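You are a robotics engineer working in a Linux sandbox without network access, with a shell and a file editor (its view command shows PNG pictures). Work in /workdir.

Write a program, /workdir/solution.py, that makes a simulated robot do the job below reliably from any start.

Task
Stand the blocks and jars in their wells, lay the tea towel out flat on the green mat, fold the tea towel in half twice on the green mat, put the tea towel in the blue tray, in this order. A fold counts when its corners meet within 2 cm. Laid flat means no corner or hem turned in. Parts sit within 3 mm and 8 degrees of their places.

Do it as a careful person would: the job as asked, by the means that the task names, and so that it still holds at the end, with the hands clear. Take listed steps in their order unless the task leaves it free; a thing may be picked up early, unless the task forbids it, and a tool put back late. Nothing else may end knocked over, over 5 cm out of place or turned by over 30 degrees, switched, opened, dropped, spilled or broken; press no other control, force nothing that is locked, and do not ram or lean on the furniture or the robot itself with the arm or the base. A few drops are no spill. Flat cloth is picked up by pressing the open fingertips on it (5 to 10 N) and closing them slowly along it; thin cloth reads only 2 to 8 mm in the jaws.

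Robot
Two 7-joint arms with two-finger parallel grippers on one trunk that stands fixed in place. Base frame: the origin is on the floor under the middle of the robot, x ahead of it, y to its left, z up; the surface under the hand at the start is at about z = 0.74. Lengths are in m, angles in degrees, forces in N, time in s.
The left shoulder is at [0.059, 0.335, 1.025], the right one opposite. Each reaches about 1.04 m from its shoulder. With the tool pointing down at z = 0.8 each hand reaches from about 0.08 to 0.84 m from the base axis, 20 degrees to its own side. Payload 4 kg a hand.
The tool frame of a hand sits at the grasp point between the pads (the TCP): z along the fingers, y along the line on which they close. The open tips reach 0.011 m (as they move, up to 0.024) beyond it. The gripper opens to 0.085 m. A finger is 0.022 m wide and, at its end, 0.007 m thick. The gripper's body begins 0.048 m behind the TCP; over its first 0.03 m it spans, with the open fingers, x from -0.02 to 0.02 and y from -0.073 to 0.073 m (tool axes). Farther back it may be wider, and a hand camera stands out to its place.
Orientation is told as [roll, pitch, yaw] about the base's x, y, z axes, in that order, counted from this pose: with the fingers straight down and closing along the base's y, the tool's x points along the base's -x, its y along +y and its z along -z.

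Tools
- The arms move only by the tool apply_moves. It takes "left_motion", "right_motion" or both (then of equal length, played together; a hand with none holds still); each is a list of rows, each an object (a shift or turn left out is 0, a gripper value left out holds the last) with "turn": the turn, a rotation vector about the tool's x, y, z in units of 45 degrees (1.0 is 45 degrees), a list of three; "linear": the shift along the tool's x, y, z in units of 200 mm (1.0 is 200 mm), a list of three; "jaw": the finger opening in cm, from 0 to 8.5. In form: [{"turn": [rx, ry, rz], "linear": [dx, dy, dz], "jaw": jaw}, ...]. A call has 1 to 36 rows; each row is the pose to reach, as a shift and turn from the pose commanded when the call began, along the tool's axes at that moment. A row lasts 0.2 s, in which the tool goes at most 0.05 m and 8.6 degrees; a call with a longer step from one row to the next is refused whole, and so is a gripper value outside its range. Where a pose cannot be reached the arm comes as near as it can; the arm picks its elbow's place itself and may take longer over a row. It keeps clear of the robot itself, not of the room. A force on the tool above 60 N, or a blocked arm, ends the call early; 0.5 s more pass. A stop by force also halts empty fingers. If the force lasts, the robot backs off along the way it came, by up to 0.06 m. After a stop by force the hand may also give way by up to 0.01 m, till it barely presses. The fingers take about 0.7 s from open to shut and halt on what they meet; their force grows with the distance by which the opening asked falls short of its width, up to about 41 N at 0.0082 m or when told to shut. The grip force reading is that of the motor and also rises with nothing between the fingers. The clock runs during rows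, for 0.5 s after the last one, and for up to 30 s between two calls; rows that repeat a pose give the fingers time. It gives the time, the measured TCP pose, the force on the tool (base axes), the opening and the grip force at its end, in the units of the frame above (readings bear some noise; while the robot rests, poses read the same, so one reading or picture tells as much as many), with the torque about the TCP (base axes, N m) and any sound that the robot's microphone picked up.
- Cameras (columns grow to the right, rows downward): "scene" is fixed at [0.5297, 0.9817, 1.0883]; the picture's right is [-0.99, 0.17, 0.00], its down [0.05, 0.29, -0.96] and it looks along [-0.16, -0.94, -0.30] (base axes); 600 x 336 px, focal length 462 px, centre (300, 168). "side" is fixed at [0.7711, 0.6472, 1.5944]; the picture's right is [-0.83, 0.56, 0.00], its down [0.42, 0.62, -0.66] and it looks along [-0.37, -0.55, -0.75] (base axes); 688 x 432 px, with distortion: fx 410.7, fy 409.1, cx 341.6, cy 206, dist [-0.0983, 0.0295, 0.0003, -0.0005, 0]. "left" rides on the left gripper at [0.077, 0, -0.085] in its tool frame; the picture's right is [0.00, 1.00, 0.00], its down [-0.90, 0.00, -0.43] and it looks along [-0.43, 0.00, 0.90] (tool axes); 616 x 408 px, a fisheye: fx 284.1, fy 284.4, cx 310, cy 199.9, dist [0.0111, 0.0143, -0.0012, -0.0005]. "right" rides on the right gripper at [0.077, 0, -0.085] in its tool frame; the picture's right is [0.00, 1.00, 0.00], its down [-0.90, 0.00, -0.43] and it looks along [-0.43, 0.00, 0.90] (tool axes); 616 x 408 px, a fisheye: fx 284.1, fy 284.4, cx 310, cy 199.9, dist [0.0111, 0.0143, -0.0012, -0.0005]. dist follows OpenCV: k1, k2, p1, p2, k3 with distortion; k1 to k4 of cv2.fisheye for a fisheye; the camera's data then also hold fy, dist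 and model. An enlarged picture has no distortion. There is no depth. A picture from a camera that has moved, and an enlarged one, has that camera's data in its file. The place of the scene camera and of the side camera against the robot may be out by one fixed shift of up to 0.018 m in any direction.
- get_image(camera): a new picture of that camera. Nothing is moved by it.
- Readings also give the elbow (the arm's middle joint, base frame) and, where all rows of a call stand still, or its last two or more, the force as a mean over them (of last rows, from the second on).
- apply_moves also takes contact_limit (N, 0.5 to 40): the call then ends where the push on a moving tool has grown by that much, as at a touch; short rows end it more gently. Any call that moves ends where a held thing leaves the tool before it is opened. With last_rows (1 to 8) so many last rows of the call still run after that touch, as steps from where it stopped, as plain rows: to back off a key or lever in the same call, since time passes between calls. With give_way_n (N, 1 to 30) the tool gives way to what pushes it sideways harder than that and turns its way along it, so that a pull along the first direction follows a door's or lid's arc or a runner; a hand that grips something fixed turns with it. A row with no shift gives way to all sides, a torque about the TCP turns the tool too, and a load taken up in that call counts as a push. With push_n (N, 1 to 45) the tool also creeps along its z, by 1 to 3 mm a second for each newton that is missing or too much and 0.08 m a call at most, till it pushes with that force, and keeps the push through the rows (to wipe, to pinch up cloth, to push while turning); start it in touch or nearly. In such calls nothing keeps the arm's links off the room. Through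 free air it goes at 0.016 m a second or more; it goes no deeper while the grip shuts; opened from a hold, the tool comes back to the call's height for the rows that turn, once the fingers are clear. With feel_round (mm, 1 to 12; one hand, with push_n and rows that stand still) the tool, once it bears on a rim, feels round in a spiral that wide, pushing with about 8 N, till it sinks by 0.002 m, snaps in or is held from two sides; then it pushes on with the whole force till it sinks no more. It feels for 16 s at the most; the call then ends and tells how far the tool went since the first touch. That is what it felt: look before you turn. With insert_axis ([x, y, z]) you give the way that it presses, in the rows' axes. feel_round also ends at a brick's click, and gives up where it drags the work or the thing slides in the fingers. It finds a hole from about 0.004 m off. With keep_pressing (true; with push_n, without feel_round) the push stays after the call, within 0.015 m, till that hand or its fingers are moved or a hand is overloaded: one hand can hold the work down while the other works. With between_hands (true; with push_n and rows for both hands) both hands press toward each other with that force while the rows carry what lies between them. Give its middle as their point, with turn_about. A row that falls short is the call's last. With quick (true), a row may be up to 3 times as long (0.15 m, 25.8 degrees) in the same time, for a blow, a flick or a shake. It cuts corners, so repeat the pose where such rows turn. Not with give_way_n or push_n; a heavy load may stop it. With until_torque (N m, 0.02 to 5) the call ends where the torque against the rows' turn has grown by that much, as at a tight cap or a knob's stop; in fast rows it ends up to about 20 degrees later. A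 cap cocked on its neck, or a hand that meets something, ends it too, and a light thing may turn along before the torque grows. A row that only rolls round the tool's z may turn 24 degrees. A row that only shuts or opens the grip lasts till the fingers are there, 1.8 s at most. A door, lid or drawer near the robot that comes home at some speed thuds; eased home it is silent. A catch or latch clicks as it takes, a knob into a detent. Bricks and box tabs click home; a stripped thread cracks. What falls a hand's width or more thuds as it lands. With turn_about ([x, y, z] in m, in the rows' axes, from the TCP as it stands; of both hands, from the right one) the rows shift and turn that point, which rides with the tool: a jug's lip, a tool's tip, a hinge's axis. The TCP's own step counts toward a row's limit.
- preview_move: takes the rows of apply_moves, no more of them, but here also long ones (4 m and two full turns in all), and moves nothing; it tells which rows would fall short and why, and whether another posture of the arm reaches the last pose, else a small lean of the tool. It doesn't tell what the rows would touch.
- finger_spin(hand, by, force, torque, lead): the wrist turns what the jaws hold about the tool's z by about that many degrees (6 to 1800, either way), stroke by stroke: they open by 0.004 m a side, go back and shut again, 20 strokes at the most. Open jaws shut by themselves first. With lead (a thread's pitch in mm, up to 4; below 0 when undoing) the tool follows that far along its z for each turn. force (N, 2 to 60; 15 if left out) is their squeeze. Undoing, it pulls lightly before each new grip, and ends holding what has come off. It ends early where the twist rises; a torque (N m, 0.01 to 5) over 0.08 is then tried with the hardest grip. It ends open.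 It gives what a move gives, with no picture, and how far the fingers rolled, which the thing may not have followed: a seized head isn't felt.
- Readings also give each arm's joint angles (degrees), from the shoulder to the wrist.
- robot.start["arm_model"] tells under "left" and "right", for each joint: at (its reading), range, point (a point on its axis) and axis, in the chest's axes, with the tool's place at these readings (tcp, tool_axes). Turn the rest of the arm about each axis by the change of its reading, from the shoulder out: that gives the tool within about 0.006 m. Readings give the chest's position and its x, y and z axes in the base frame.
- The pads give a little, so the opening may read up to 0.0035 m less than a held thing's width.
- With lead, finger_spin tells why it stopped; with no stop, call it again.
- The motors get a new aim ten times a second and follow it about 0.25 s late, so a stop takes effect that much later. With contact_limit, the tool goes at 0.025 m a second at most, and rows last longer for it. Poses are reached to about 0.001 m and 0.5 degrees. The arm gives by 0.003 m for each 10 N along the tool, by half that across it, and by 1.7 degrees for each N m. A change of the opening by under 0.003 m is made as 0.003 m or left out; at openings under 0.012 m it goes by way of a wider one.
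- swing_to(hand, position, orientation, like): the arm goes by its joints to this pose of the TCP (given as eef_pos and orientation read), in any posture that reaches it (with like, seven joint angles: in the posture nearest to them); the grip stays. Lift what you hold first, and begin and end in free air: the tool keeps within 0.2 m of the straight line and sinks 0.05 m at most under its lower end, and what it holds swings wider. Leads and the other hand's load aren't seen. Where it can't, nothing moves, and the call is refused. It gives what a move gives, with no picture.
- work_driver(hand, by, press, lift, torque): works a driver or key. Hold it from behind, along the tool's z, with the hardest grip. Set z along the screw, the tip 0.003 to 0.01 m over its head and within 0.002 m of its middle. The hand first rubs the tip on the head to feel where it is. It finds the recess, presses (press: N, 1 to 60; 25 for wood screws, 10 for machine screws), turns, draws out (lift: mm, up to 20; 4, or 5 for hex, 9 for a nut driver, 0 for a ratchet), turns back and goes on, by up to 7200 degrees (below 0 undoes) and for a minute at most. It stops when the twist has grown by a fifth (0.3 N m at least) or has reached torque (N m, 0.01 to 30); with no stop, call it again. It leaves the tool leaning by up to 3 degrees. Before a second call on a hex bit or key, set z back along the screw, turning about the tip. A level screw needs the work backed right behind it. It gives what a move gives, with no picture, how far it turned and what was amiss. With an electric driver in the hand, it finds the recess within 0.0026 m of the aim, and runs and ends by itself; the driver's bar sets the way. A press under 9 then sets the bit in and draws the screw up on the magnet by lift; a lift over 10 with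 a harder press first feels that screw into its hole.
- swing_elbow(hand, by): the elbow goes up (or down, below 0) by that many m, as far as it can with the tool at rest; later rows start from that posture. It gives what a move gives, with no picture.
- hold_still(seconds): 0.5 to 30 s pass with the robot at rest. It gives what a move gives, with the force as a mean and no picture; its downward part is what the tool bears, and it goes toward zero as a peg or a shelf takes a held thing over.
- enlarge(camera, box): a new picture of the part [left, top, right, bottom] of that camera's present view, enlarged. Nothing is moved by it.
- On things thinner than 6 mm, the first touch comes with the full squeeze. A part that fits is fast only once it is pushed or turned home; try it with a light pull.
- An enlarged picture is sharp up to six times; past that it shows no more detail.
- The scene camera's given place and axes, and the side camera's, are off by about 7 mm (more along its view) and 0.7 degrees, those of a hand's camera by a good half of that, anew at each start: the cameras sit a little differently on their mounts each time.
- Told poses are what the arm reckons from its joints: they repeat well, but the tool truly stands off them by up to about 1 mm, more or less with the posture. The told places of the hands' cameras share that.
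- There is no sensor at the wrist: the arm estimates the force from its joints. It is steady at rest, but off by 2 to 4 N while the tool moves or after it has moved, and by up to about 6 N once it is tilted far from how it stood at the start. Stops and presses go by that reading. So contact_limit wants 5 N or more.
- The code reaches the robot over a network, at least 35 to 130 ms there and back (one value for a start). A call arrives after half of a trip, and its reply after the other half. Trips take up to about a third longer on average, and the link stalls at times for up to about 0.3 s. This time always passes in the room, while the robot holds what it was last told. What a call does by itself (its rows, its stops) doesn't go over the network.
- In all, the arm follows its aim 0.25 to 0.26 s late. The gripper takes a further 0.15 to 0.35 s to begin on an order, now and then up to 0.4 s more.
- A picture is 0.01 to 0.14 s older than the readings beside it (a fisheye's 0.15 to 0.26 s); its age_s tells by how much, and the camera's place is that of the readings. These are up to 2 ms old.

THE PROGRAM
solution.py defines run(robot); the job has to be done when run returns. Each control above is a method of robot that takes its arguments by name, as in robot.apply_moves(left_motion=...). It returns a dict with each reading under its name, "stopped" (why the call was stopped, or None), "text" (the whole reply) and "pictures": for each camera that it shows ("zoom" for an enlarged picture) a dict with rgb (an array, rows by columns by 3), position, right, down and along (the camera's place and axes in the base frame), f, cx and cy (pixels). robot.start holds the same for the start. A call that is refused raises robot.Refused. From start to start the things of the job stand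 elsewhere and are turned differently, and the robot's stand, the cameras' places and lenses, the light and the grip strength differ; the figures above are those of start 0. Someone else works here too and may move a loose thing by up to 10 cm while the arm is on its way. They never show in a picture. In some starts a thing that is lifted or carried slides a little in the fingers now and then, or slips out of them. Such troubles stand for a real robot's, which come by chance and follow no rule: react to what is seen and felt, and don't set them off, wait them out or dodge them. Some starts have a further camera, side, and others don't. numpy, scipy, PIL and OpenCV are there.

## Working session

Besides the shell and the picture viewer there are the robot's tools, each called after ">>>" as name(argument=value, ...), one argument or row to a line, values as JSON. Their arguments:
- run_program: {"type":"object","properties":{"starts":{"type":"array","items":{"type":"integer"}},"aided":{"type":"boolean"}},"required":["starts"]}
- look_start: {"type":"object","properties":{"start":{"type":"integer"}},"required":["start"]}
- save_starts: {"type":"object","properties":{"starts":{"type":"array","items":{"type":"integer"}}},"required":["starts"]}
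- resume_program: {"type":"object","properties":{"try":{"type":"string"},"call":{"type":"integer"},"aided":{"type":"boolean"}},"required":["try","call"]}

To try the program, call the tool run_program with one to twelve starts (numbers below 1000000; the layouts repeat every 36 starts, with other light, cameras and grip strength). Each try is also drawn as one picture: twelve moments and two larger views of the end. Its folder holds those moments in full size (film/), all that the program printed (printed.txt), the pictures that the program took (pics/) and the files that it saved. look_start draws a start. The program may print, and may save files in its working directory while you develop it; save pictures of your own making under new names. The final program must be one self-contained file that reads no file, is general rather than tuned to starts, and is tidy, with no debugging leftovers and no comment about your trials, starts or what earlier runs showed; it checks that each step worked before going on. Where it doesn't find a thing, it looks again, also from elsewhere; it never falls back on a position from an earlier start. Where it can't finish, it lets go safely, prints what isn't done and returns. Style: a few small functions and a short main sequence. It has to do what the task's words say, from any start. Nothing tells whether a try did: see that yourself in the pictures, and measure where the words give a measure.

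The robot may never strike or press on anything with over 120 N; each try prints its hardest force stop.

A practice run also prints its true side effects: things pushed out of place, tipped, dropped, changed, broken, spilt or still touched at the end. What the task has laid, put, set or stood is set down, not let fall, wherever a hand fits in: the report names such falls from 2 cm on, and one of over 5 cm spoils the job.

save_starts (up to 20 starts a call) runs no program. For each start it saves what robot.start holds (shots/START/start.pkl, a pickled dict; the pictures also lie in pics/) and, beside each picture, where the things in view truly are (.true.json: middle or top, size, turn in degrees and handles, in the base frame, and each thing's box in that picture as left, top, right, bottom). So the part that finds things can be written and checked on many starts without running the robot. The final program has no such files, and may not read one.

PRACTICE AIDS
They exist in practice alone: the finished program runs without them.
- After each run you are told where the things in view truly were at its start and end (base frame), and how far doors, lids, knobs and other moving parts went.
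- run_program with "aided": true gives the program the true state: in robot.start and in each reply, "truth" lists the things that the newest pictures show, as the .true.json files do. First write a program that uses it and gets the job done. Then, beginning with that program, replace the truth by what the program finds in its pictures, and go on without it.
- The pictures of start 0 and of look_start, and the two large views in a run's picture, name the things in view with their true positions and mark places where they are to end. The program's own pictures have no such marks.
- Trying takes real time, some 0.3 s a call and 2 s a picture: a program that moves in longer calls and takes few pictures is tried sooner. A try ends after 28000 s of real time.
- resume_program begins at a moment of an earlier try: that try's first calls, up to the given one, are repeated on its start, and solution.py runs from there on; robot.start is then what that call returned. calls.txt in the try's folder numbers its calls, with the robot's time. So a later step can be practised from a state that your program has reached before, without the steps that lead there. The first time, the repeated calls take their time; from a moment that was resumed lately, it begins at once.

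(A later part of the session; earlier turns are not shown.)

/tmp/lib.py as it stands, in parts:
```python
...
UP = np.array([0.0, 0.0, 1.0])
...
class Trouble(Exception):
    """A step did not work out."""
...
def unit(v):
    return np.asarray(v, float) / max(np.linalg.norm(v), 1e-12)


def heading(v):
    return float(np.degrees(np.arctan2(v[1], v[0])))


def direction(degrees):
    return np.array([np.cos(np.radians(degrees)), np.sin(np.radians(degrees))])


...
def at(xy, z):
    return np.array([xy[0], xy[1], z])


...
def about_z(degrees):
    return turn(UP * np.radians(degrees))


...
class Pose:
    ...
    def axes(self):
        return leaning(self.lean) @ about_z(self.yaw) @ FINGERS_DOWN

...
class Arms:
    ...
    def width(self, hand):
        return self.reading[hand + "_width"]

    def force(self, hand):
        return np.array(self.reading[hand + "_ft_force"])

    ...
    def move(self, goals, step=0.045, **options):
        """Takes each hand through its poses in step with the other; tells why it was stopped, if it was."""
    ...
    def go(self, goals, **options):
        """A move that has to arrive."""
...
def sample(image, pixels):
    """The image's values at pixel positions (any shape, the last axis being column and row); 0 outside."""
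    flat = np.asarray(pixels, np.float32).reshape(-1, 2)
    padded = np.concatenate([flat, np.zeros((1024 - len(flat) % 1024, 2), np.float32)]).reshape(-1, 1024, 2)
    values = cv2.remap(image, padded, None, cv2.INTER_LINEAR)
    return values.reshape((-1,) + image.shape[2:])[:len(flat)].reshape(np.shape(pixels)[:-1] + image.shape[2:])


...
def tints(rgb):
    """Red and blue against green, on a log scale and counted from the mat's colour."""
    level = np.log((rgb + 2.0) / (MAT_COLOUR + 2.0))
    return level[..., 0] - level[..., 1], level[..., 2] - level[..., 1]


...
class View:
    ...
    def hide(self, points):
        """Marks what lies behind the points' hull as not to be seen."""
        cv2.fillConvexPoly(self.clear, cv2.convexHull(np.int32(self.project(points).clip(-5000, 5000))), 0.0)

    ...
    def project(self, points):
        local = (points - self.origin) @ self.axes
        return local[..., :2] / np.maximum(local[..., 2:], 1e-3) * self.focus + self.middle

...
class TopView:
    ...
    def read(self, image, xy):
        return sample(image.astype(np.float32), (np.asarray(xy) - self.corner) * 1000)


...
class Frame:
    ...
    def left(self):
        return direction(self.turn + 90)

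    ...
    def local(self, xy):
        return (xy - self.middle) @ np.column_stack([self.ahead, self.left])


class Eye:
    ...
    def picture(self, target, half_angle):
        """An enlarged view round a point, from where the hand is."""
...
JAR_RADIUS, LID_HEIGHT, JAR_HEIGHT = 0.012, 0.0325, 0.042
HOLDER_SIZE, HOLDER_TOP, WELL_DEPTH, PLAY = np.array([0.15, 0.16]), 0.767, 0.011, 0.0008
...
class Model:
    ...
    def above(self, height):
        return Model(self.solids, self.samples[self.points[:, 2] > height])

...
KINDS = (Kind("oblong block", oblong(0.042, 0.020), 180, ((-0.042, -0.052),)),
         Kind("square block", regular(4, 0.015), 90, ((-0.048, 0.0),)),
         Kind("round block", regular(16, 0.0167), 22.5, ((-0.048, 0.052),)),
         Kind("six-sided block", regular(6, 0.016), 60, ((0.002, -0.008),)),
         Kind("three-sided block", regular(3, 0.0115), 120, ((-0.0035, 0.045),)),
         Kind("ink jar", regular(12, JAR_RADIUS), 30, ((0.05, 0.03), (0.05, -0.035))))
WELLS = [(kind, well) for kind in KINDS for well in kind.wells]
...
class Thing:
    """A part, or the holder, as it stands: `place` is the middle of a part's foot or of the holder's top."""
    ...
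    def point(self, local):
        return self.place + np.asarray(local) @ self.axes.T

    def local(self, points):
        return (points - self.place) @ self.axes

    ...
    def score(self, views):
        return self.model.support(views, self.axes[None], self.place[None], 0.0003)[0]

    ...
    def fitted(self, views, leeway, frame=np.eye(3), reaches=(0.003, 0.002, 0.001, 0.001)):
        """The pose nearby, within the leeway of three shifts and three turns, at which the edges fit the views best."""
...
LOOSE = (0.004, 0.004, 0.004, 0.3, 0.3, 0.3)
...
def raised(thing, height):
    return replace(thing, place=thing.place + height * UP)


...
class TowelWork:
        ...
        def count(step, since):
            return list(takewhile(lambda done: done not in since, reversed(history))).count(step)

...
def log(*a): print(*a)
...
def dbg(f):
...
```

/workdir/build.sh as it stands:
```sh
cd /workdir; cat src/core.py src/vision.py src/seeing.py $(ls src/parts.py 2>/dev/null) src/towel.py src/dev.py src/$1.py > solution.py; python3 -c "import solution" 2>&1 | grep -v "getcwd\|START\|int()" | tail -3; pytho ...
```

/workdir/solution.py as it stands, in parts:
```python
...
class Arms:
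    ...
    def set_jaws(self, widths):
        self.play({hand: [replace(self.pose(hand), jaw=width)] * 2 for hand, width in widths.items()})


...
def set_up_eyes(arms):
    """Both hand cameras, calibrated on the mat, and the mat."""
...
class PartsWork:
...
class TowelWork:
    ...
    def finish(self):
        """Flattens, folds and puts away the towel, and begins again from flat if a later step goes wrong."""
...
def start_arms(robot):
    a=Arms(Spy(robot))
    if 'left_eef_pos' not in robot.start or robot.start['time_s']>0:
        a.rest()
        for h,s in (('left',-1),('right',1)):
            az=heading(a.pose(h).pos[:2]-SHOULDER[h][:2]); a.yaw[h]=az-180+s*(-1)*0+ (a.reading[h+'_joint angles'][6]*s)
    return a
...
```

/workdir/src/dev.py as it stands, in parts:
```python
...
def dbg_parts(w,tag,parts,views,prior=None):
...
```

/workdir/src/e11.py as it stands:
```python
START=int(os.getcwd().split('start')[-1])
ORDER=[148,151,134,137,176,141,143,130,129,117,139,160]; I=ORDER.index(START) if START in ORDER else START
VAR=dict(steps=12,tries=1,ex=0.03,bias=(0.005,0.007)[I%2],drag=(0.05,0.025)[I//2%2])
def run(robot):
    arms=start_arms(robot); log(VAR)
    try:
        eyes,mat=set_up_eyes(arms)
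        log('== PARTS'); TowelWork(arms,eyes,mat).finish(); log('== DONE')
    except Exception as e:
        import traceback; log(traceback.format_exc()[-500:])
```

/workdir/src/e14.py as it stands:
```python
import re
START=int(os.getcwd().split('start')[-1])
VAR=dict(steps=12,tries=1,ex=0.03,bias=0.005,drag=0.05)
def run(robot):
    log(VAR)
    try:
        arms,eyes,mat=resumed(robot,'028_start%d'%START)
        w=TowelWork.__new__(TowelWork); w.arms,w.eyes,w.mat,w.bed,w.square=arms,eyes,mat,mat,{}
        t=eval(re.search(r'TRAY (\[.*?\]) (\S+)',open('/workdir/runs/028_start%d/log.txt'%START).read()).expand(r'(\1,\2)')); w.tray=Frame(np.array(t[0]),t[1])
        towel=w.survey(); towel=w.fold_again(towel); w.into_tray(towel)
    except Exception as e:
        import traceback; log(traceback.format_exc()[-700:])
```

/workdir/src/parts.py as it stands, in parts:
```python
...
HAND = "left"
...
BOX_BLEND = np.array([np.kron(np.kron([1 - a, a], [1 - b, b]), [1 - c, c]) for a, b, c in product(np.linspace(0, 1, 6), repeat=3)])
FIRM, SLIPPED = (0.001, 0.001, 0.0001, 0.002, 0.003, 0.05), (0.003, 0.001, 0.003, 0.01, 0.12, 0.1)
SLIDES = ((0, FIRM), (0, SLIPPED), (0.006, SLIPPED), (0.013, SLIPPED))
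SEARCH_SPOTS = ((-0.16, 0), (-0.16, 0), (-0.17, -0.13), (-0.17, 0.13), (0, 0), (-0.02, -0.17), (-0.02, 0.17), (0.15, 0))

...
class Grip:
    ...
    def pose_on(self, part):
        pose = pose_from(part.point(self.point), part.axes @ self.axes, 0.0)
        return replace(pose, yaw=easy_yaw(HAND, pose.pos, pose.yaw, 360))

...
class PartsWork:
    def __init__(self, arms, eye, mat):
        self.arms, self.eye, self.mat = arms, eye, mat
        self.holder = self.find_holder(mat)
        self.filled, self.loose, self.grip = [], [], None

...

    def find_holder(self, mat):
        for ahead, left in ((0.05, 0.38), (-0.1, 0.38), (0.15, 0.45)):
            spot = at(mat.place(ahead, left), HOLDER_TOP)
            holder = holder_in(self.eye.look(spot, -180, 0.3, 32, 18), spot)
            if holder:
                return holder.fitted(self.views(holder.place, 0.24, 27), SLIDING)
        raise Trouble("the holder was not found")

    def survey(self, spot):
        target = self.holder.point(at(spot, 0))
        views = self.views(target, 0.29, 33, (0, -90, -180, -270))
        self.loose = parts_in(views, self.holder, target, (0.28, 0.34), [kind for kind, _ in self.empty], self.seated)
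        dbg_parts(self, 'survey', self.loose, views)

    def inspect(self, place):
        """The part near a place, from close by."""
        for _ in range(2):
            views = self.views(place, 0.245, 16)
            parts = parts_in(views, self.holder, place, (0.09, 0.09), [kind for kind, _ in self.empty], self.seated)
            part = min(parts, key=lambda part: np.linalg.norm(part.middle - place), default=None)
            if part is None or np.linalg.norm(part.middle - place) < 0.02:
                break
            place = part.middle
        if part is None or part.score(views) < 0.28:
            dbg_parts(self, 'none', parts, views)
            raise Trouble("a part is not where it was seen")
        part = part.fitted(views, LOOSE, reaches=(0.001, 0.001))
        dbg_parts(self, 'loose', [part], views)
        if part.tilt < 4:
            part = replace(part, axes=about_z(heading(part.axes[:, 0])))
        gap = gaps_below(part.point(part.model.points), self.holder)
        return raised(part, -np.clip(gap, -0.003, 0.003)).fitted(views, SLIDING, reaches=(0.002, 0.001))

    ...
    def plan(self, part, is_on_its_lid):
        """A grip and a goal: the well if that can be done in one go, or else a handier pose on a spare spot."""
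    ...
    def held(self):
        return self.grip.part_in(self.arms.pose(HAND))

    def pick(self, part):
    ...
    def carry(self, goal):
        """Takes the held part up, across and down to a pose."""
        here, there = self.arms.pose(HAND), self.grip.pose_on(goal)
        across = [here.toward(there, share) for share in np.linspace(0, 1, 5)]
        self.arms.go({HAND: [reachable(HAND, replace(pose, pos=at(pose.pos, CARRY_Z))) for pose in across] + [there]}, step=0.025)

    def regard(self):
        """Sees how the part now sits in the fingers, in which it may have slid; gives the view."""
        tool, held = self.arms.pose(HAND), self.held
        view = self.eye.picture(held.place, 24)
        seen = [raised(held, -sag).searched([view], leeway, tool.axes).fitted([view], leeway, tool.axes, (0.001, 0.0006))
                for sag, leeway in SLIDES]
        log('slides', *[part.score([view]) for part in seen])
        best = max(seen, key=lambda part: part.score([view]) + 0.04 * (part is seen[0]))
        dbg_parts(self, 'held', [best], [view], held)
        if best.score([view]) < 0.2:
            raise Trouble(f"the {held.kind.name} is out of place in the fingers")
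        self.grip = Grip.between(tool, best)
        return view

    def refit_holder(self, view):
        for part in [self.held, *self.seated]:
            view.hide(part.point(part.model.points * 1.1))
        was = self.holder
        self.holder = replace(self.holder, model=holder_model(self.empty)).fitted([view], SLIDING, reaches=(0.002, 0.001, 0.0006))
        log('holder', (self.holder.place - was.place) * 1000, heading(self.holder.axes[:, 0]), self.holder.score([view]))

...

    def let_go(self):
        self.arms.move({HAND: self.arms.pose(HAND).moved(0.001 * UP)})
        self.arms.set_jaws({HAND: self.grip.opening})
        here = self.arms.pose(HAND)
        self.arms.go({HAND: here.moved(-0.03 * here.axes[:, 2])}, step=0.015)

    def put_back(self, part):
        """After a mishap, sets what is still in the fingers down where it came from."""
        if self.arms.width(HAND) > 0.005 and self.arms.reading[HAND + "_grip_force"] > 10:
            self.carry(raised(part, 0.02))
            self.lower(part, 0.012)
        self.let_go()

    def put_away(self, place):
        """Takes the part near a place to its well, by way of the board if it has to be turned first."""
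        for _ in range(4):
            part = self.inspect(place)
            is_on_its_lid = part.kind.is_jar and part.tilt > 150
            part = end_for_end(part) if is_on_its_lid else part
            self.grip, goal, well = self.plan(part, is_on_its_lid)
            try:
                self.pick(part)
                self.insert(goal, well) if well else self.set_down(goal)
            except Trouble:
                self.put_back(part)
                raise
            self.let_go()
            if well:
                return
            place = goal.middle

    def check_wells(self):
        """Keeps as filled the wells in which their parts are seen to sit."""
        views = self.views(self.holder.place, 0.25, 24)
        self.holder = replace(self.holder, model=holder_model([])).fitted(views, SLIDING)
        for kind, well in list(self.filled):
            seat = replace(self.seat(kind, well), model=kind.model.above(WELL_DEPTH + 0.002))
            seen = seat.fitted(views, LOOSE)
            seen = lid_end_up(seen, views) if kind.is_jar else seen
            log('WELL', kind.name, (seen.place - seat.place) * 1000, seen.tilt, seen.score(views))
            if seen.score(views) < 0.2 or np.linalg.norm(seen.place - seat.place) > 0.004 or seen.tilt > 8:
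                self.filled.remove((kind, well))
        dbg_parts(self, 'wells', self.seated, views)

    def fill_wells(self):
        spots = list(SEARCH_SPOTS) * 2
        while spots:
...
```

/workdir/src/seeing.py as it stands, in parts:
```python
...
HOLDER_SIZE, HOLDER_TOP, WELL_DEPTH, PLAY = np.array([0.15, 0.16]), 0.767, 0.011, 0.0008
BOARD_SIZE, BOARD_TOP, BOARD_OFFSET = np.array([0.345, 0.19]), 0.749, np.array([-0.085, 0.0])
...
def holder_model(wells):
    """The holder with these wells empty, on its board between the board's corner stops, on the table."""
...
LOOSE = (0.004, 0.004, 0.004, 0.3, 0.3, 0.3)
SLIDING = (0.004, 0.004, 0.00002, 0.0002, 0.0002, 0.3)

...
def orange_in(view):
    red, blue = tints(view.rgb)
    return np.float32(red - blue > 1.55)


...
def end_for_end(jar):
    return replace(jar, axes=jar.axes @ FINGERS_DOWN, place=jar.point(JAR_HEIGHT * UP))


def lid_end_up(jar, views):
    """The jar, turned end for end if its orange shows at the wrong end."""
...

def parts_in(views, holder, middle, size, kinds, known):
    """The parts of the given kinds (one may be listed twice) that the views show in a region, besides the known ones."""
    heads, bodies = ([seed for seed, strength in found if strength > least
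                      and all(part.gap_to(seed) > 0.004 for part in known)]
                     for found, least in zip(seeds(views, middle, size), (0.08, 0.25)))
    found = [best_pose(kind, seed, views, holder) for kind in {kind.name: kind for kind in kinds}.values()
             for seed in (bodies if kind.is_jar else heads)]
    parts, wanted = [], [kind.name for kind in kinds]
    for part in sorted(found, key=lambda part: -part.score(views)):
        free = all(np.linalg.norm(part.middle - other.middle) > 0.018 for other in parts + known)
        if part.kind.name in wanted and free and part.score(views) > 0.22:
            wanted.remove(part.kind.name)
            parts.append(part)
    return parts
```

```bash
cd /workdir; ls runs/*/p*_wells.pkl; cat > /tmp/j3.py <<'E'
from z import *
for f in sorted(glob.glob('runs/026_*/p*_wells.pkl')):
    d=dbg(f); V=d['views']; H=d['holder']; print(f)
    for kind,well in WELLS:
        seat=Thing(kind.model.above(WELL_DEPTH+0.002),H.axes,H.point(at(well,-WELL_DEPTH)),kind)
        sc=[raised(seat,h).fitted(V,(0.001,0.001,0.0005,0.01,0.01,0.03),reaches=(0.002,0.001)).score(V) for h in (0,0.004,0.008,0.011)]
        c=seat.point(UP*0.02); q=min(d['truth'],key=lambda t:np.linalg.norm(t['centre']-c))
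        print('  ',kind.name[:6],np.round(sc,2),q['name'][:6],((q['centre']-c)*1000).round(),q['tilt'])
E
python3 /tmp/j3.py; grep -v "^#" runs/026_start134/log.txt | grep -v "^holder\|^slides" | cut -c1-170 | sed -n 40,140p
```

```text
runs/020_start1/p276_wells.pkl
runs/021_start12/p227_wells.pkl
runs/021_start21/p238_wells.pkl
runs/021_start4/p363_wells.pkl
runs/021_start5/p222_wells.pkl
runs/026_start117/p215_wells.pkl
runs/026_start124/p263_wells.pkl
runs/026_start125/p217_wells.pkl
runs/026_start130/p209_wells.pkl
runs/026_start134/p268_wells.pkl
runs/026_start134/p399_wells.pkl
runs/026_start137/p270_wells.pkl
runs/026_start139/p248_wells.pkl
runs/026_start117/p215_wells.pkl
   oblong [0.54 0.29 0.18 0.19] oblong [ 0. -0. -1.] 0
   square [0.55 0.32 0.18 0.18] square [ 0. -0. -1.] 0
   round  [0.5  0.31 0.21 0.21] round  [-0. -0. -1.] 0
   six-si [0.53 0.38 0.22 0.19] six-si [ 0.  0. -1.] 0
   three- [0.53 0.35 0.33 0.33] three- [-2. -6. -1.] 0
   ink ja [0.56 0.42 0.36 0.35] ink ja [-0.  1. -0.] 0
   ink ja [0.55 0.4  0.33 0.35] ink ja [-0.  1. -0.] 0
runs/026_start124/p263_wells.pkl
   oblong [0.09 0.11 0.17 0.1 ] oblong [ 1. -5. 11.] 3
   square [0.55 0.35 0.23 0.19] square [-0. -0. -1.] 0
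   round  [0.51 0.28 0.21 0.22] round  [ 0. -0. -1.] 0
   six-si [0.54 0.35 0.24 0.21] six-si [-0. -0. -1.] 0
   three- [0.52 0.45 0.35 0.34] three- [-2. -4. -1.] 0
   ink ja [0.53 0.4  0.38 0.36] ink ja [ 0. -0.  0.] 0
   ink ja [0.55 0.4  0.35 0.38] ink ja [-0.  1.  0.] 0
runs/026_start125/p217_wells.pkl
   oblong [0.52 0.32 0.16 0.14] oblong [ 0.  1. -1.] 0
   square [0.52 0.3  0.17 0.18] square [ 0. -0. -1.] 0
   round  [0.45 0.25 0.17 0.19] round  [ 0.  1. -1.] 0
   six-si [0.51 0.29 0.2  0.19] six-si [ 1. -0. -1.] 0
   three- [0.51 0.3  0.28 0.3 ] three- [ 7.  1. -1.] 0
   ink ja [0.5  0.38 0.37 0.34] ink ja [0. 1. 0.] 0
   ink ja [0.52 0.37 0.33 0.31] ink ja [ 1. -0.  0.] 0
runs/026_start130/p209_wells.pkl
   oblong [0.53 0.23 0.2  0.16] oblong [-0. -1. -1.] 0
   square [0.52 0.26 0.19 0.19] square [-0. -1. -1.] 0
   round  [0.47 0.25 0.22 0.19] round  [-0.  0. -1.] 0
   six-si [0.5  0.32 0.22 0.18] six-si [-0.  0. -1.] 0
   three- [0.36 0.31 0.3  0.29] three- [-2.  4. -1.] 0
   ink ja [0.52 0.36 0.39 0.35] ink ja [-0. -0.  0.] 0
   ink ja [0.55 0.37 0.36 0.32] ink ja [-0.  1.  0.] 0
runs/026_start134/p268_wells.pkl
   oblong [0.48 0.36 0.16 0.18] oblong [ 1. -1. -1.] 0
   square [0.08 0.07 0.11 0.01] square [ 5.  2. 11.] 0
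   round  [0.14 0.12 0.15 0.11] round  [-5. -4.  5.] 31
   six-si [0.48 0.37 0.24 0.2 ] six-si [ 0. -0. -1.] 0
   three- [0.21 0.22 0.19 0.15] three- [ 8. -3.  8.] 27
   ink ja [0.45 0.37 0.31 0.28] ink ja [ 2. -1. -0.] 0
   ink ja [0.5  0.39 0.37 0.33] ink ja [ 2.  0. -0.] 0
runs/026_start134/p399_wells.pkl
   oblong [0.53 0.39 0.18 0.21] oblong [-0. -1. -1.] 0
   square [0.15 0.12 0.01 0.02] square [ 7. -9. 11.] 0
   round  [0.45 0.33 0.21 0.21] round  [-0. -1. -1.] 0
   six-si [0.49 0.43 0.25 0.2 ] six-si [-0.  0. -1.] 0
   three- [0.47 0.35 0.29 0.3 ] three- [ 7. -1. -1.] 0
   ink ja [0.53 0.42 0.32 0.35] ink ja [ 1. -1. -0.] 0
   ink ja [0.52 0.39 0.37 0.34] ink ja [-0.  0. -0.] 0
runs/026_start137/p270_wells.pkl
   oblong [0.55 0.37 0.15 0.13] oblong [-1. -1. -1.] 0
   square [0.54 0.28 0.18 0.17] square [ 1. -1. -1.] 0
   round  [0.5  0.27 0.22 0.19] round  [-0. -1. -1.] 0
   six-si [0.52 0.3  0.22 0.17] six-si [-0. -1. -1.] 0
   three- [0.51 0.33 0.27 0.29] three- [ 6.  0. -1.] 0
   ink ja [0.52 0.37 0.39 0.37] ink ja [1. 0. 0.] 0
   ink ja [0.54 0.37 0.33 0.33] ink ja [ 1. -1.  0.] 0
runs/026_start139/p248_wells.pkl
   oblong [0.52 0.28 0.14 0.13] oblong [-1. -0. -1.] 0
   square [0.52 0.31 0.15 0.15] square [-1. -0. -1.] 0
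   round  [0.48 0.25 0.18 0.2 ] round  [ 0.  1. -1.] 0
   six-si [0.51 0.26 0.22 0.17] six-si [ 0.  0. -1.] 0
   three- [0.4  0.33 0.29 0.3 ] three- [-1.  5. -1.] 0
   ink ja [0.52 0.37 0.37 0.37] ink ja [-1.  0.  0.] 0
   ink ja [0.54 0.37 0.35 0.34] ink ja [-0.  0.  0.] 0
felt [-0.4972, -2.1522, -0.4549]
none 163 nothing
TROUBLE a part is not where it was seen
loose 172 ink j tilt 92 sc 0.52 | ink j tilt 90 d [0.5, 0.7, -1.4] yaw 8.3
PLAN ink jar 110 (-183, [2.0, -0.0]) (-270, [0.0, -2.0])
hover 175 ink j tilt 92 sc 0.42 | ink j tilt 90 d [0.9, 1.0, 0.4] yaw 8.3
held 180 ink j tilt 88 sc 0.53 | ink j tilt 90 d [0.9, 2.9, -3.2] yaw -6.6 | slid [-3.6, -1.1, 2.5] [-0.2, -4.3, 0.5]
lowered [0.5222, 0.645, -2.7042] [-1.7, -1.8, 5.5]
loose 194 ink j tilt 88 sc 0.54 | ink j tilt 90 d [-0.5, 0.7, -0.8] yaw -1.0
PLAN ink jar 65 (-89, [1.0, -43.0]) (-168, [44.0, 10.0])
hover 197 ink j tilt 88 sc 0.42 | ink j tilt 90 d [-0.2, 1.4, 0.5] yaw -0.6
held 202 ink j tilt 2 sc 0.39 | ink j tilt 2 d [1.7, 1.4, -8.6] yaw -0.4 | slid [-5.7, -0.9, 9.0] [-0.2, 0.0, 3.1]
lowered [-0.082, -0.4692, -5.5967] [-2.6, 1.3, 0.8]
loose 216 ink j tilt 2 sc 0.44 | ink j tilt 0 d [0.4, 0.8, 1.8] yaw -11.7
PLAN ink jar 30 (-152, [0.0, 0.0]) (-162, [-0.0, -0.0])
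hover 219 ink j tilt 0 sc 0.55 | ink j tilt 0 d [-0.7, 0.3, -0.3] yaw 12.0
held 224 ink j tilt 2 sc 0.56 | ink j tilt 1 d [-1.1, 0.4, -0.5] yaw 8.4 | slid [0.3, -1.2, -0.1] [-0.6, -1.8, 2.8]
lowered [-0.1537, -0.0813, -0.6725] [-0.2, -1.2, -0.4]
felt [-0.1537, -0.0813, -0.6725]
survey 240 squar tilt 5 sc 0.40 | squar tilt 0 d [2.0, 1.0, 0.5] yaw -4.1
loose 246 squar tilt 1 sc 0.34 | squar tilt 0 d [0.3, 0.9, 2.2] yaw 1.6
PLAN square block 30 (-141, [-0.0, -0.0]) (-145, [-0.0, -0.0])
hover 249 squar tilt 0 sc 0.50 | squar tilt 0 d [-0.3, 0.8, 0.2] yaw -0.2
held 254 squar tilt 2 sc 0.32 | squar tilt 1 d [-4.3, -2.2, -11.6] yaw 0.6 | slid [-4.7, -0.5, 11.7] [0.5, -2.7, -0.4]
lowered [0.0857, 0.1716, -0.5676] [-0.8, -2.5, -0.2]
felt [0.0857, 0.1716, -0.5676]
WELL round block [-1.1626, -1.5403, -0.9092] 6.1261 0.1298
WELL six-sided block [0.7331, 0.7151, 0.1367] 1.6398 0.4738
WELL ink jar [-3.1426, 2.3492, 0.57] 7.5848 0.4525
WELL three-sided block [0.6804, 3.2323, 0.668] 9.2001 0.2517
WELL oblong block [0.232, -0.4523, -0.4107] 1.0424 0.4854
WELL ink jar [1.012, 1.5521, 0.2623] 1.9983 0.5029
WELL square block [0.7585, 1.0759, -2.4646] 7.6656 0.1959
survey 276 squar tilt 1 sc 0.54 | squar tilt 0 d [-0.7, 0.4, 0.8] yaw 0.3
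survey 276 round tilt 30 sc 0.51 | round tilt 31 d [-0.8, 0.3, 1.9] yaw 6.9
survey 276 three tilt 90 sc 0.23 | round tilt 31 d [-10.4, 14.7, -19.2] yaw -8.5
loose 282 squar tilt 1 sc 0.41 | squar tilt 0 d [-0.4, 0.9, 1.1] yaw 0.6
PLAN square block 30 (-138, [0.0, 0.0]) (-228, [-0.0, -0.0])
hover 285 squar tilt 0 sc 0.50 | squar tilt 0 d [-1.1, 0.6, 0.2] yaw 0.2
held 290 squar tilt 5 sc 0.41 | squar tilt 1 d [-2.0, 4.7, -3.8] yaw -2.0 | slid [-4.8, -1.9, 4.2] [0.1, 4.6, 1.9]
lowered [0.1441, 0.8717, 8.1713] [-0.6, -3.7, -0.2]
felt [0.2988, 0.3917, 4.2707]
held 296 squar tilt 6 sc 0.31 | squar tilt 8 d [-6.0, 7.5, -14.5] yaw 0.2 | slid [-3.4, 0.5, 8.5] [-0.2, 6.7, -3.2]
lowered [0.6151, -0.2279, -1.7504] [-0.4, 0.4, 0.4]
felt [0.6151, -0.2279, -1.7504]
none 310 three tilt 92 sc 0.25 | round tilt 31 d [-5.5, 27.7, -29.6] yaw -14.5
none 310 round tilt 12 sc 0.24 | round tilt 31 d [4.4, 2.3, -7.0] yaw -12.4
TROUBLE a part is not where it was seen
none 316 round tilt 31 sc 0.47 | round tilt 31 d [-0.5, 0.5, 0.3] yaw 5.3
none 316 three tilt 52 sc 0.23 | round tilt 31 d [-4.1, 12.7, -13.7] yaw 1.4
TROUBLE a part is not where it was seen
survey 324 round tilt 30 sc 0.49 | round tilt 31 d [-0.2, -0.4, 0.8] yaw 3.5
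survey 324 three tilt 11 sc 0.26 | round tilt 31 d [-11.2, 27.3, -26.3] yaw 3.6
loose 336 three tilt 27 sc 0.29 | three tilt 27 d [-0.7, -3.1, 8.6] yaw -5.8
PLAN three-sided block 30 (-139, [15.0, 22.0]) (-135, [-0.0, -0.0])
hover 339 three tilt 27 sc 0.35 | three tilt 27 d [-0.3, -1.7, 8.6] yaw -5.4
held 344 three tilt 0 sc 0.28 | three tilt 1 d [2.8, 2.0, 7.7] yaw 0.2 | slid [0.3, -0.2, 0.0] [-0.0, -0.1, 0.5]
lowered [-0.0255, -0.2416, 18.8957] [-2.4, -1.0, 0.7]
felt [-0.0255, -0.2416, 18.8957]
held 348 three tilt 0 sc 0.30 | three tilt 1 d [2.9, 2.2, 8.1] yaw 0.1 | slid [0.6, 0.2, 0.0] [-0.0, -0.1, -0.4]
lowered [1.6134, 0.285, 18.2081] [-1.4, 0.3, 1.6]
felt [1.6134, 0.285, 18.2081]
held 353 three tilt 3 sc 0.31 | three tilt 4 d [-1.7, -0.9, 0.3] yaw 1.9 | slid [-5.0, -1.8, 7.4] [-0.6, -2.9, -1.9]
lowered [0.1548, -0.1969, 10.6375] [0.8, -0.9, 1.4]
felt [0.8976, 0.6703, -1.8705]
loose 376 round tilt 28 sc 0.34 | round tilt 31 d [0.1, 0.6, -0.3] yaw -0.1
PLAN round block 30 (-121, [25.0, 14.0]) (-175, [-0.0, 0.0])
hover 379 round tilt 28 sc 0.40 | round tilt 31 d [-1.2, 0.6, 0.5] yaw -2.5
held 384 round tilt 6 sc 0.39 | round tilt 3 d [-3.2, -0.4, -1.9] yaw 4.7 | slid [-4.1, 0.7, 3.2] [0.1, 5.6, -7.3]
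lowered [-0.3431, 0.5014, 9.3239] [1.3, 1.0, 0.3]
felt [-0.4988, -0.8973, -1.8191]
WELL six-sided block [0.8121, 0.1148, 0.6047] 2.3008 0.493
WELL ink jar [-3.6092, 2.1623, 0.3918] 7.2924 0.5284
WELL oblong block [-0.2345, -0.039, -0.3387] 0.3094 0.5288
WELL ink jar [1.4113, 3.1467, 0.5774] 4.4698 0.4992
WELL square block [0.5315, -0.6397, -1.8868] 4.5893 0.1571
WELL three-sided block [0.3657, -0.4532, 0.5934] 0.6767 0.4675
WELL round block [-0.2791, -0.5785, -0.3412] 0.4675 0.4435
PARTS FAILED not in a well: square block, ink jar
== PARTS
TRAY [0.4848, -0.2266] 3.9452 0.2134 0.2786
tion.py", line 1365, in look
    dbg_towel(self, towel)
    ~~~~~~~~~^^^^^^^^^^^^^
  File "solution.py", line 1754, in dbg_towel
    n=w.arms.robot.n; cv2.imwrite('t%03d.jpg'%n,draw_towel(t))
                                                ~~~~~~~~~~^^^
  File "solution.py", line 1751, in draw_towel
    for a,b in t.long_hems()[:1]: cv2.line(im,px(a.place),px(b.place),(255,255,0),1)
               ^^^^^^^^^^^
AttributeError: 'Towel' object has no attribute 'long_hems'. Did you mean: 'long_hem'?
```

```bash
cd /workdir; cat > /tmp/j4.py <<'E'
from z import *
for r in sorted(glob.glob('runs/026_*')):
    f=sorted(glob.glob(r+'/p*_survey.pkl'))[0]; d=dbg(f); V=d['views']; H=d['holder']
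    def val(P):
        x=np.concatenate([sample(v.rgb,v.project(P))[sample(v.clear,v.project(P))>0.5] for v in V]); a,b=tints(x); return np.percentile(a-b,[10,50,90]).round(2) if len(x) else None
    g=np.array(list(product(np.linspace(-.07,.07,15),np.linspace(-.07,.07,15),[0])))
    jar=[]
    for p in d['parts']:
        if p.kind.is_jar:
            for v in V:
                aside=at(unit(p.local(v.origin)[:2]),0); P=np.array([p.point(z*UP+JAR_RADIUS*about_z(a)@aside) for z in (0.006,0.012,0.018,0.024) for a in (-40,0,40)])
                jar+=list(sample(v.rgb,v.project(P)))
    a,b=tints(np.array(jar))
    print(r[-3:],'holder',val(H.point(g)),'board',val(H.point(g+[-0.17,0,-0.018])),'jar',np.percentile(a-b,[10,50,90]).round(2))
for f in ['runs/026_start112/p211_none.pkl','runs/026_start115/p211_none.pkl','runs/026_start140/p223_none.pkl']:
    d=dbg(f); V=d['views']; T=min([t for t in d['truth'] if 'ink' in t['name']],key=lambda t:t['centre'][1]); c=np.array(T['centre'])
    p=Thing(KINDS[-1].model,np.eye(3),c-0.021*UP,KINDS[-1]).fitted(V,LOOSE); jar=[]
    for v in V:
        aside=at(unit(p.local(v.origin)[:2]),0); P=np.array([p.point(z*UP+JAR_RADIUS*about_z(a)@aside) for z in (0.006,0.012,0.018,0.024) for a in (-40,0,40)])
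        jar+=list(sample(v.rgb,v.project(P)))
    a,b=tints(np.array(jar)); print(f,np.percentile(a-b,[10,50,90]).round(2),np.percentile(a,[10,50,90]).round(2),np.percentile(b,[10,50,90]).round(2),p.score(V),np.median(jar,0))
E
python3 /tmp/j4.py; ls runs/026_start137; cat runs/026_start137/printed.txt | head -20
```

```text
109 holder [0.7  0.88 1.08] board [0.73 0.89 0.96] jar [1.31 2.06 2.49]
112 holder [0.69 0.87 1.03] board [0.71 0.87 0.92] jar [1.36 1.86 2.2 ]
114 holder [0.68 0.86 1.05] board [0.7  0.88 0.93] jar [1.5  1.85 2.29]
115 holder [0.65 0.84 1.02] board [0.69 0.87 0.92] jar [1.47 1.96 2.23]
117 holder [0.69 0.87 1.07] board [0.79 0.89 0.94] jar [0.88 1.97 2.6 ]
124 holder [0.65 0.85 1.06] board [0.79 0.88 0.93] jar [1.21 1.92 2.19]
125 holder [0.71 0.88 1.08] board [0.68 0.87 0.94] jar [1.08 1.85 2.32]
130 holder [0.61 0.8  0.97] board [0.63 0.82 0.86] jar [1.2  1.81 2.07]
134 holder [0.68 0.85 1.02] board [0.8  0.84 0.89] jar [1.52 1.84 2.18]
137 holder [0.69 0.87 1.03] board [0.71 0.87 0.92] jar [0.97 1.97 2.2 ]
139 holder [0.71 0.88 1.04] board [0.82 0.88 0.93] jar [1.37 1.92 2.54]
140 holder [0.72 0.89 1.07] board [0.74 0.88 0.93] jar [1.69 2.01 2.42]
runs/026_start112/p211_none.pkl [1.09 1.3  1.51] [0.73 0.84 0.94] [-0.58 -0.47 -0.34] 0.5693570836276868 [111.7209  70.6522  37.1573]
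runs/026_start115/p211_none.pkl [1.05 1.34 1.57] [0.7  0.86 0.98] [-0.6  -0.49 -0.33] 0.5070695183358278 [101.8404  64.6114  34.2289]
runs/026_start140/p223_none.pkl [1.12 1.37 1.62] [0.74 0.86 0.96] [-0.66 -0.51 -0.37] 0.5329194649430438 [112.1528  67.0424  34.1311]
calls.txt
film
film.png
log.txt
p044_survey.jpg
p044_survey.pkl
p050_loose.jpg
p050_loose.pkl
p053_hover.jpg
p053_hover.pkl
p058_held.jpg
p058_held.pkl
p073_loose.jpg
p073_loose.pkl
p076_hover.jpg
p076_hover.pkl
p087_loose.jpg
p087_loose.pkl
p090_hover.jpg
p090_hover.pkl
p095_held.jpg
p095_held.pkl
p109_loose.jpg
p109_loose.pkl
p112_hover.jpg
p112_hover.pkl
p117_held.jpg
p117_held.pkl
p131_loose.jpg
p131_loose.pkl
p134_hover.jpg
p134_hover.pkl
p139_held.jpg
p139_held.pkl
p153_loose.jpg
p153_loose.pkl
p156_hover.jpg
p156_hover.pkl
p161_held.jpg
p161_held.pkl
p178_loose.jpg
p178_loose.pkl
p181_hover.jpg
p181_hover.pkl
p194_survey.jpg
p194_survey.pkl
p200_loose.jpg
p200_loose.pkl
p203_hover.jpg
p203_hover.pkl
p208_held.jpg
p208_held.pkl
p225_loose.jpg
p225_loose.pkl
p228_hover.jpg
p228_hover.pkl
p233_held.jpg
p233_held.pkl
p247_loose.jpg
p247_loose.pkl
p250_hover.jpg
p250_hover.pkl
p255_held.jpg
p255_held.pkl
p270_wells.jpg
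p270_wells.pkl
pics
printed.txt
solution.py
Trying again: the oblong block has moved.
Trying again: the ink jar has moved.
```

```bash
cd /workdir; cp src/parts.py src/parts_v1.py.bak; python3 - <<'E'
import re
def sub(f,a,b):
    s=open(f).read(); assert s.count(a)==1,(f,a,s.count(a)); open(f,'w').write(s.replace(a,b))
S='src/seeing.py'; P='src/parts.py'
sub(S,"red - blue > 1.55","red - blue > 1.2")
sub(S,'''def parts_in(views, holder, middle, size, kinds, known):
    """The parts of the given kinds (one may be listed twice) that the views show in a region, besides the known ones."""''',
'''def parts_in(views, holder, middle, size, kinds, known, expected=()):
    """The parts of the given kinds (one may be listed twice) that the views show in a region, besides the known ones."""''')
sub(S,'''             for seed in (bodies if kind.is_jar else heads)]
''','''             for seed in (bodies if kind.is_jar else heads)] + [part.fitted(views, LOOSE) for part in expected]
''')
sub(P,'''FIRM, SLIPPED = (0.001, 0.001, 0.0001, 0.002, 0.003, 0.05), (0.003, 0.001, 0.003, 0.01, 0.12, 0.1)
SLIDES = ((0, FIRM), (0, SLIPPED), (0.006, SLIPPED), (0.013, SLIPPED))
''','''PROBES = [radius * direction(way) for radius, ways in ((0.001, (0, 180, 90, 270, 45, 225, 135, 315)), (0.0023, range(0, 360, 40)))
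          for way in ways]
''')
sub(P,'''    def inspect(self, place):
        """The part near a place, from close by."""
        for _ in range(2):
            views = self.views(place, 0.245, 16)
            parts = parts_in(views, self.holder, place, (0.09, 0.09), [kind for kind, _ in self.empty], self.seated)
''','''    def inspect(self, expected):
        """The part at about the place of the expected one, from close by."""
        place = expected.middle
        for _ in range(2):
            views = self.views(place, 0.245, 16)
            parts = parts_in(views, self.holder, place, (0.09, 0.09), [kind for kind, _ in self.empty], self.seated, [expected])
''')
s=open(P).read()
a=s.index("    def regard(self):"); b=s.index("    def let_go(self):")
s=s[:a]+'''    def refit_holder(self):
        """Finds the empty wells anew from where the hand is, right over them."""
        view = self.eye.picture(self.held.place, 24)
        for part in [self.held, *self.seated]:
            view.hide(part.point(part.model.points * 1.1))
        was = self.holder
        self.holder = replace(self.holder, model=holder_model(self.empty)).fitted([view], SLIDING, reaches=(0.003, 0.002, 0.001, 0.0006))
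        log('holder', (self.holder.place - was.place) * 1000, heading(self.holder.axes[:, 0]), self.holder.score([view]))
        dbg_parts(self, 'held', [self.held], [view])

    def lower(self, goal, height):
        """Lowers the held part toward a pose from that height till it bears on something; gives the height left."""
        self.arms.go({HAND: [self.grip.pose_on(raised(self.held, max(goal.place[2] + height - self.held.place[2], 0))),
                             self.grip.pose_on(raised(goal, height))]}, step=0.004)
        self.arms.move({HAND: self.grip.pose_on(raised(goal, -0.005))}, step=0.0013, contact_limit=6)
        log('lowered', (self.held.place - goal.place) * 1000, self.arms.force(HAND))
        return self.held.place[2] - goal.place[2]

    def insert(self, goal, well):
        """Lowers the held part into its well; if it lands on the rim, tries a little to one side after another."""
        spin = heading((self.holder.axes.T @ goal.axes)[:, 0])
        self.carry(raised(goal, WELL_DEPTH + 0.018))
        self.refit_holder()
        seat, height = self.seat(goal.kind, well, spin), WELL_DEPTH + 0.005
        for aside in [np.zeros(2), *PROBES]:
            height = self.lower(replace(seat, place=seat.place + at(aside, 0)), height + 0.004)
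            if height < WELL_DEPTH - 0.003:
                return self.filled.append((goal.kind, well))
        raise Trouble(f"the {goal.kind.name} does not go into its well")

    def set_down(self, goal):
        self.carry(raised(goal, 0.02))
        self.lower(goal, 0.014)

'''+s[b:]
a=s.index("    def put_back(self, part):")
s=s[:a]+'''    def put_back(self, part):
        """After a mishap, sets what is still in the fingers down where it came from."""
        if self.arms.width(HAND) > 0.005 and self.arms.reading[HAND + "_grip_force"] > 10:
            self.set_down(part)
        self.let_go()

    def put_away(self, part):
        """Takes a part to its well, by way of a spare spot if it has to be turned first."""
        for _ in range(4):
            part = self.inspect(part)
            is_on_its_lid = part.kind.is_jar and part.tilt > 150
            part = end_for_end(part) if is_on_its_lid else part
            self.grip, goal, well = self.plan(part, is_on_its_lid)
            try:
                self.pick(part)
                self.insert(goal, well) if well else self.set_down(goal)
            except Trouble:
                self.put_back(part)
                raise
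            self.let_go()
            if well:
                return
            part = end_for_end(goal) if is_on_its_lid else goal

    def check_wells(self):
        """Counts as filled the wells in which their parts are seen to sit, right way up and all the way down."""
        views = self.views(self.holder.place, 0.25, 24)
        self.holder = replace(self.holder, model=holder_model([])).fitted(views, SLIDING)
        log('outline', self.holder.score(views))
        if self.holder.score(views) < 0.2:
            self.holder = self.find_holder()
            views = self.views(self.holder.place, 0.25, 24)
        self.filled = []
        for kind, well in WELLS:
            seat = replace(self.seat(kind, well), model=kind.model.above(WELL_DEPTH + 0.002))
            down, *up = (raised(seat, height).fitted(views, SNUG, reaches=(0.002, 0.001)).score(views) for height in (0, 0.006, WELL_DEPTH))
            log('WELL', kind.name, down, *up)
            if down > max(0.28, max(up) - 0.02) and not (kind.is_jar and lid_end_up(seat, views).tilt > 90):
                self.filled.append((kind, well))
        dbg_parts(self, 'wells', self.seated, views)

    def place_in_line(self, part):
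        """Parts that stand on the very edge of the board go first and lying ones last; otherwise far before near."""
        overhang = (np.abs(self.holder.local(part.middle)[:2] - BOARD_OFFSET) - BOARD_SIZE / 2).max()
        return part.tilt > 10 or abs(overhang) > 0.009, part.tilt > 45, -part.place[0]

    def fill_wells(self):
        for spot in SEARCH_SPOTS * 2:
            self.survey(spot)
            self.loose.sort(key=self.place_in_line)
            while self.loose:
                try:
                    self.put_away(self.loose.pop(0))
                except Trouble as trouble:
                    print(f"Trying again: {trouble}.")
                    log('TROUBLE', trouble)
            self.check_wells()
            if not self.empty:
                return
        raise Trouble("not in a well: " + ", ".join(kind.name for kind, _ in self.empty))
'''
s=s.replace("self.holder = self.find_holder(mat)","self.holder = self.find_holder()").replace("def find_holder(self, mat):","def find_holder(self):").replace("spot = at(mat.place(ahead, left), HOLDER_TOP)","spot = at(self.mat.place(ahead, left), HOLDER_TOP)")
open(P,'w').write(s)
sub(S,"SLIDING = (0.004","SNUG = (0.001, 0.001, 0.0005, 0.01, 0.01, 0.03)\nSLIDING = (0.004")
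E
grep -n "FIRM\|regard\|SLIDES" src/*.py | grep -v "^src/e"
```

```text
(no output)
```

```bash
cd /workdir; cat > src/e9.py <<'E'
START=int(os.getcwd().split('start')[-1])
ORDER=[278,281,274,253,261,284,287,292,283,285,262,273]; I=ORDER.index(START) if START in ORDER else START
VAR=dict(steps=10,tries=1,ex=0.03,bias=(0.005,0.007)[I%2],tilt=(3,0)[I//2%2])
def run(robot):
    arms=start_arms(robot); log(VAR)
    try:
        eyes,mat=set_up_eyes(arms)
        global SEARCH_SPOTS; SEARCH_SPOTS=SEARCH_SPOTS[:2]
        try: PartsWork(arms,eyes['left'],mat).fill_wells()
        except Trouble as e: log('PARTS FAILED',e)
        except Exception as e:
            import traceback; log(traceback.format_exc()[-700:]); arms.set_jaws({'left':0.05})
        log('== PARTS'); TowelWork(arms,eyes,mat).finish(); log('== DONE')
    except Exception as e:
        import traceback; log(traceback.format_exc()[-500:])
E
sed -i 's/drag=0.05/tilt=3/' src/e14.py; sed -i 's/drag=(0.05,0.025)/tilt=(3,0)/' src/e11.py
./build.sh e9; cat > /tmp/names.py <<'E'
import ast,sys,builtins
src=open(sys.argv[1]).read(); t=ast.parse(src)
defined=set(dir(builtins)); used={}; attrs=set(); defs={}
for n in ast.walk(t):
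    if isinstance(n,(ast.FunctionDef,ast.ClassDef)): defined.add(n.name); defs[n.name]=n.lineno
    elif isinstance(n,ast.arg): defined.add(n.arg)
    elif isinstance(n,ast.Name):
        if isinstance(n.ctx,ast.Store): defined.add(n.id); defs.setdefault(n.id,n.lineno)
        else: used.setdefault(n.id,n.lineno)
    elif isinstance(n,ast.alias): defined.add((n.asname or n.name).split('.')[0]); defs[(n.asname or n.name).split('.')[0]]=0
    elif isinstance(n,ast.ExceptHandler) and n.name: defined.add(n.name)
    elif isinstance(n,ast.Attribute): attrs.add(n.attr)
print('undefined',{k:v for k,v in used.items() if k not in defined})
print('unused',[k for k in defs if k not in used and k not in attrs and not k.startswith('__')])
selfs={n.attr for n in ast.walk(t) if isinstance(n,ast.Attribute) and isinstance(n.value,ast.Name) and n.value.id=='self' and isinstance(n.ctx,ast.Load)}
stores={n.attr for n in ast.walk(t) if isinstance(n,ast.Attribute) and isinstance(n.ctx,ast.Store)}
print('self?',[a for a in selfs if a not in stores and a not in defs])
E
python3 /tmp/names.py solution.py
```

```text
  File "<string>", line 1, in <module>
    import solution
  File "/workdir/solution.py", line 1838, in <module>
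undefined {}
unused ['truth_towel', 'dbg_truth', 'resumed', 'sys', 'RUN', '_', 'PRINT_MARGIN']
self? []
```

```bash
cd /workdir; sed -i 's/^PRINT_PITCH, PRINT_MARGIN = .*/PRINT_PITCH = np.array([0.0845, 0.088])/' src/towel.py; ./build.sh e9; grep -n "PRINT_PITCH =" solution.py
```

```text
  File "<string>", line 1, in <module>
    import solution
  File "/workdir/solution.py", line 1838, in <module>
1122:PRINT_PITCH = np.array([0.0845, 0.088])
```

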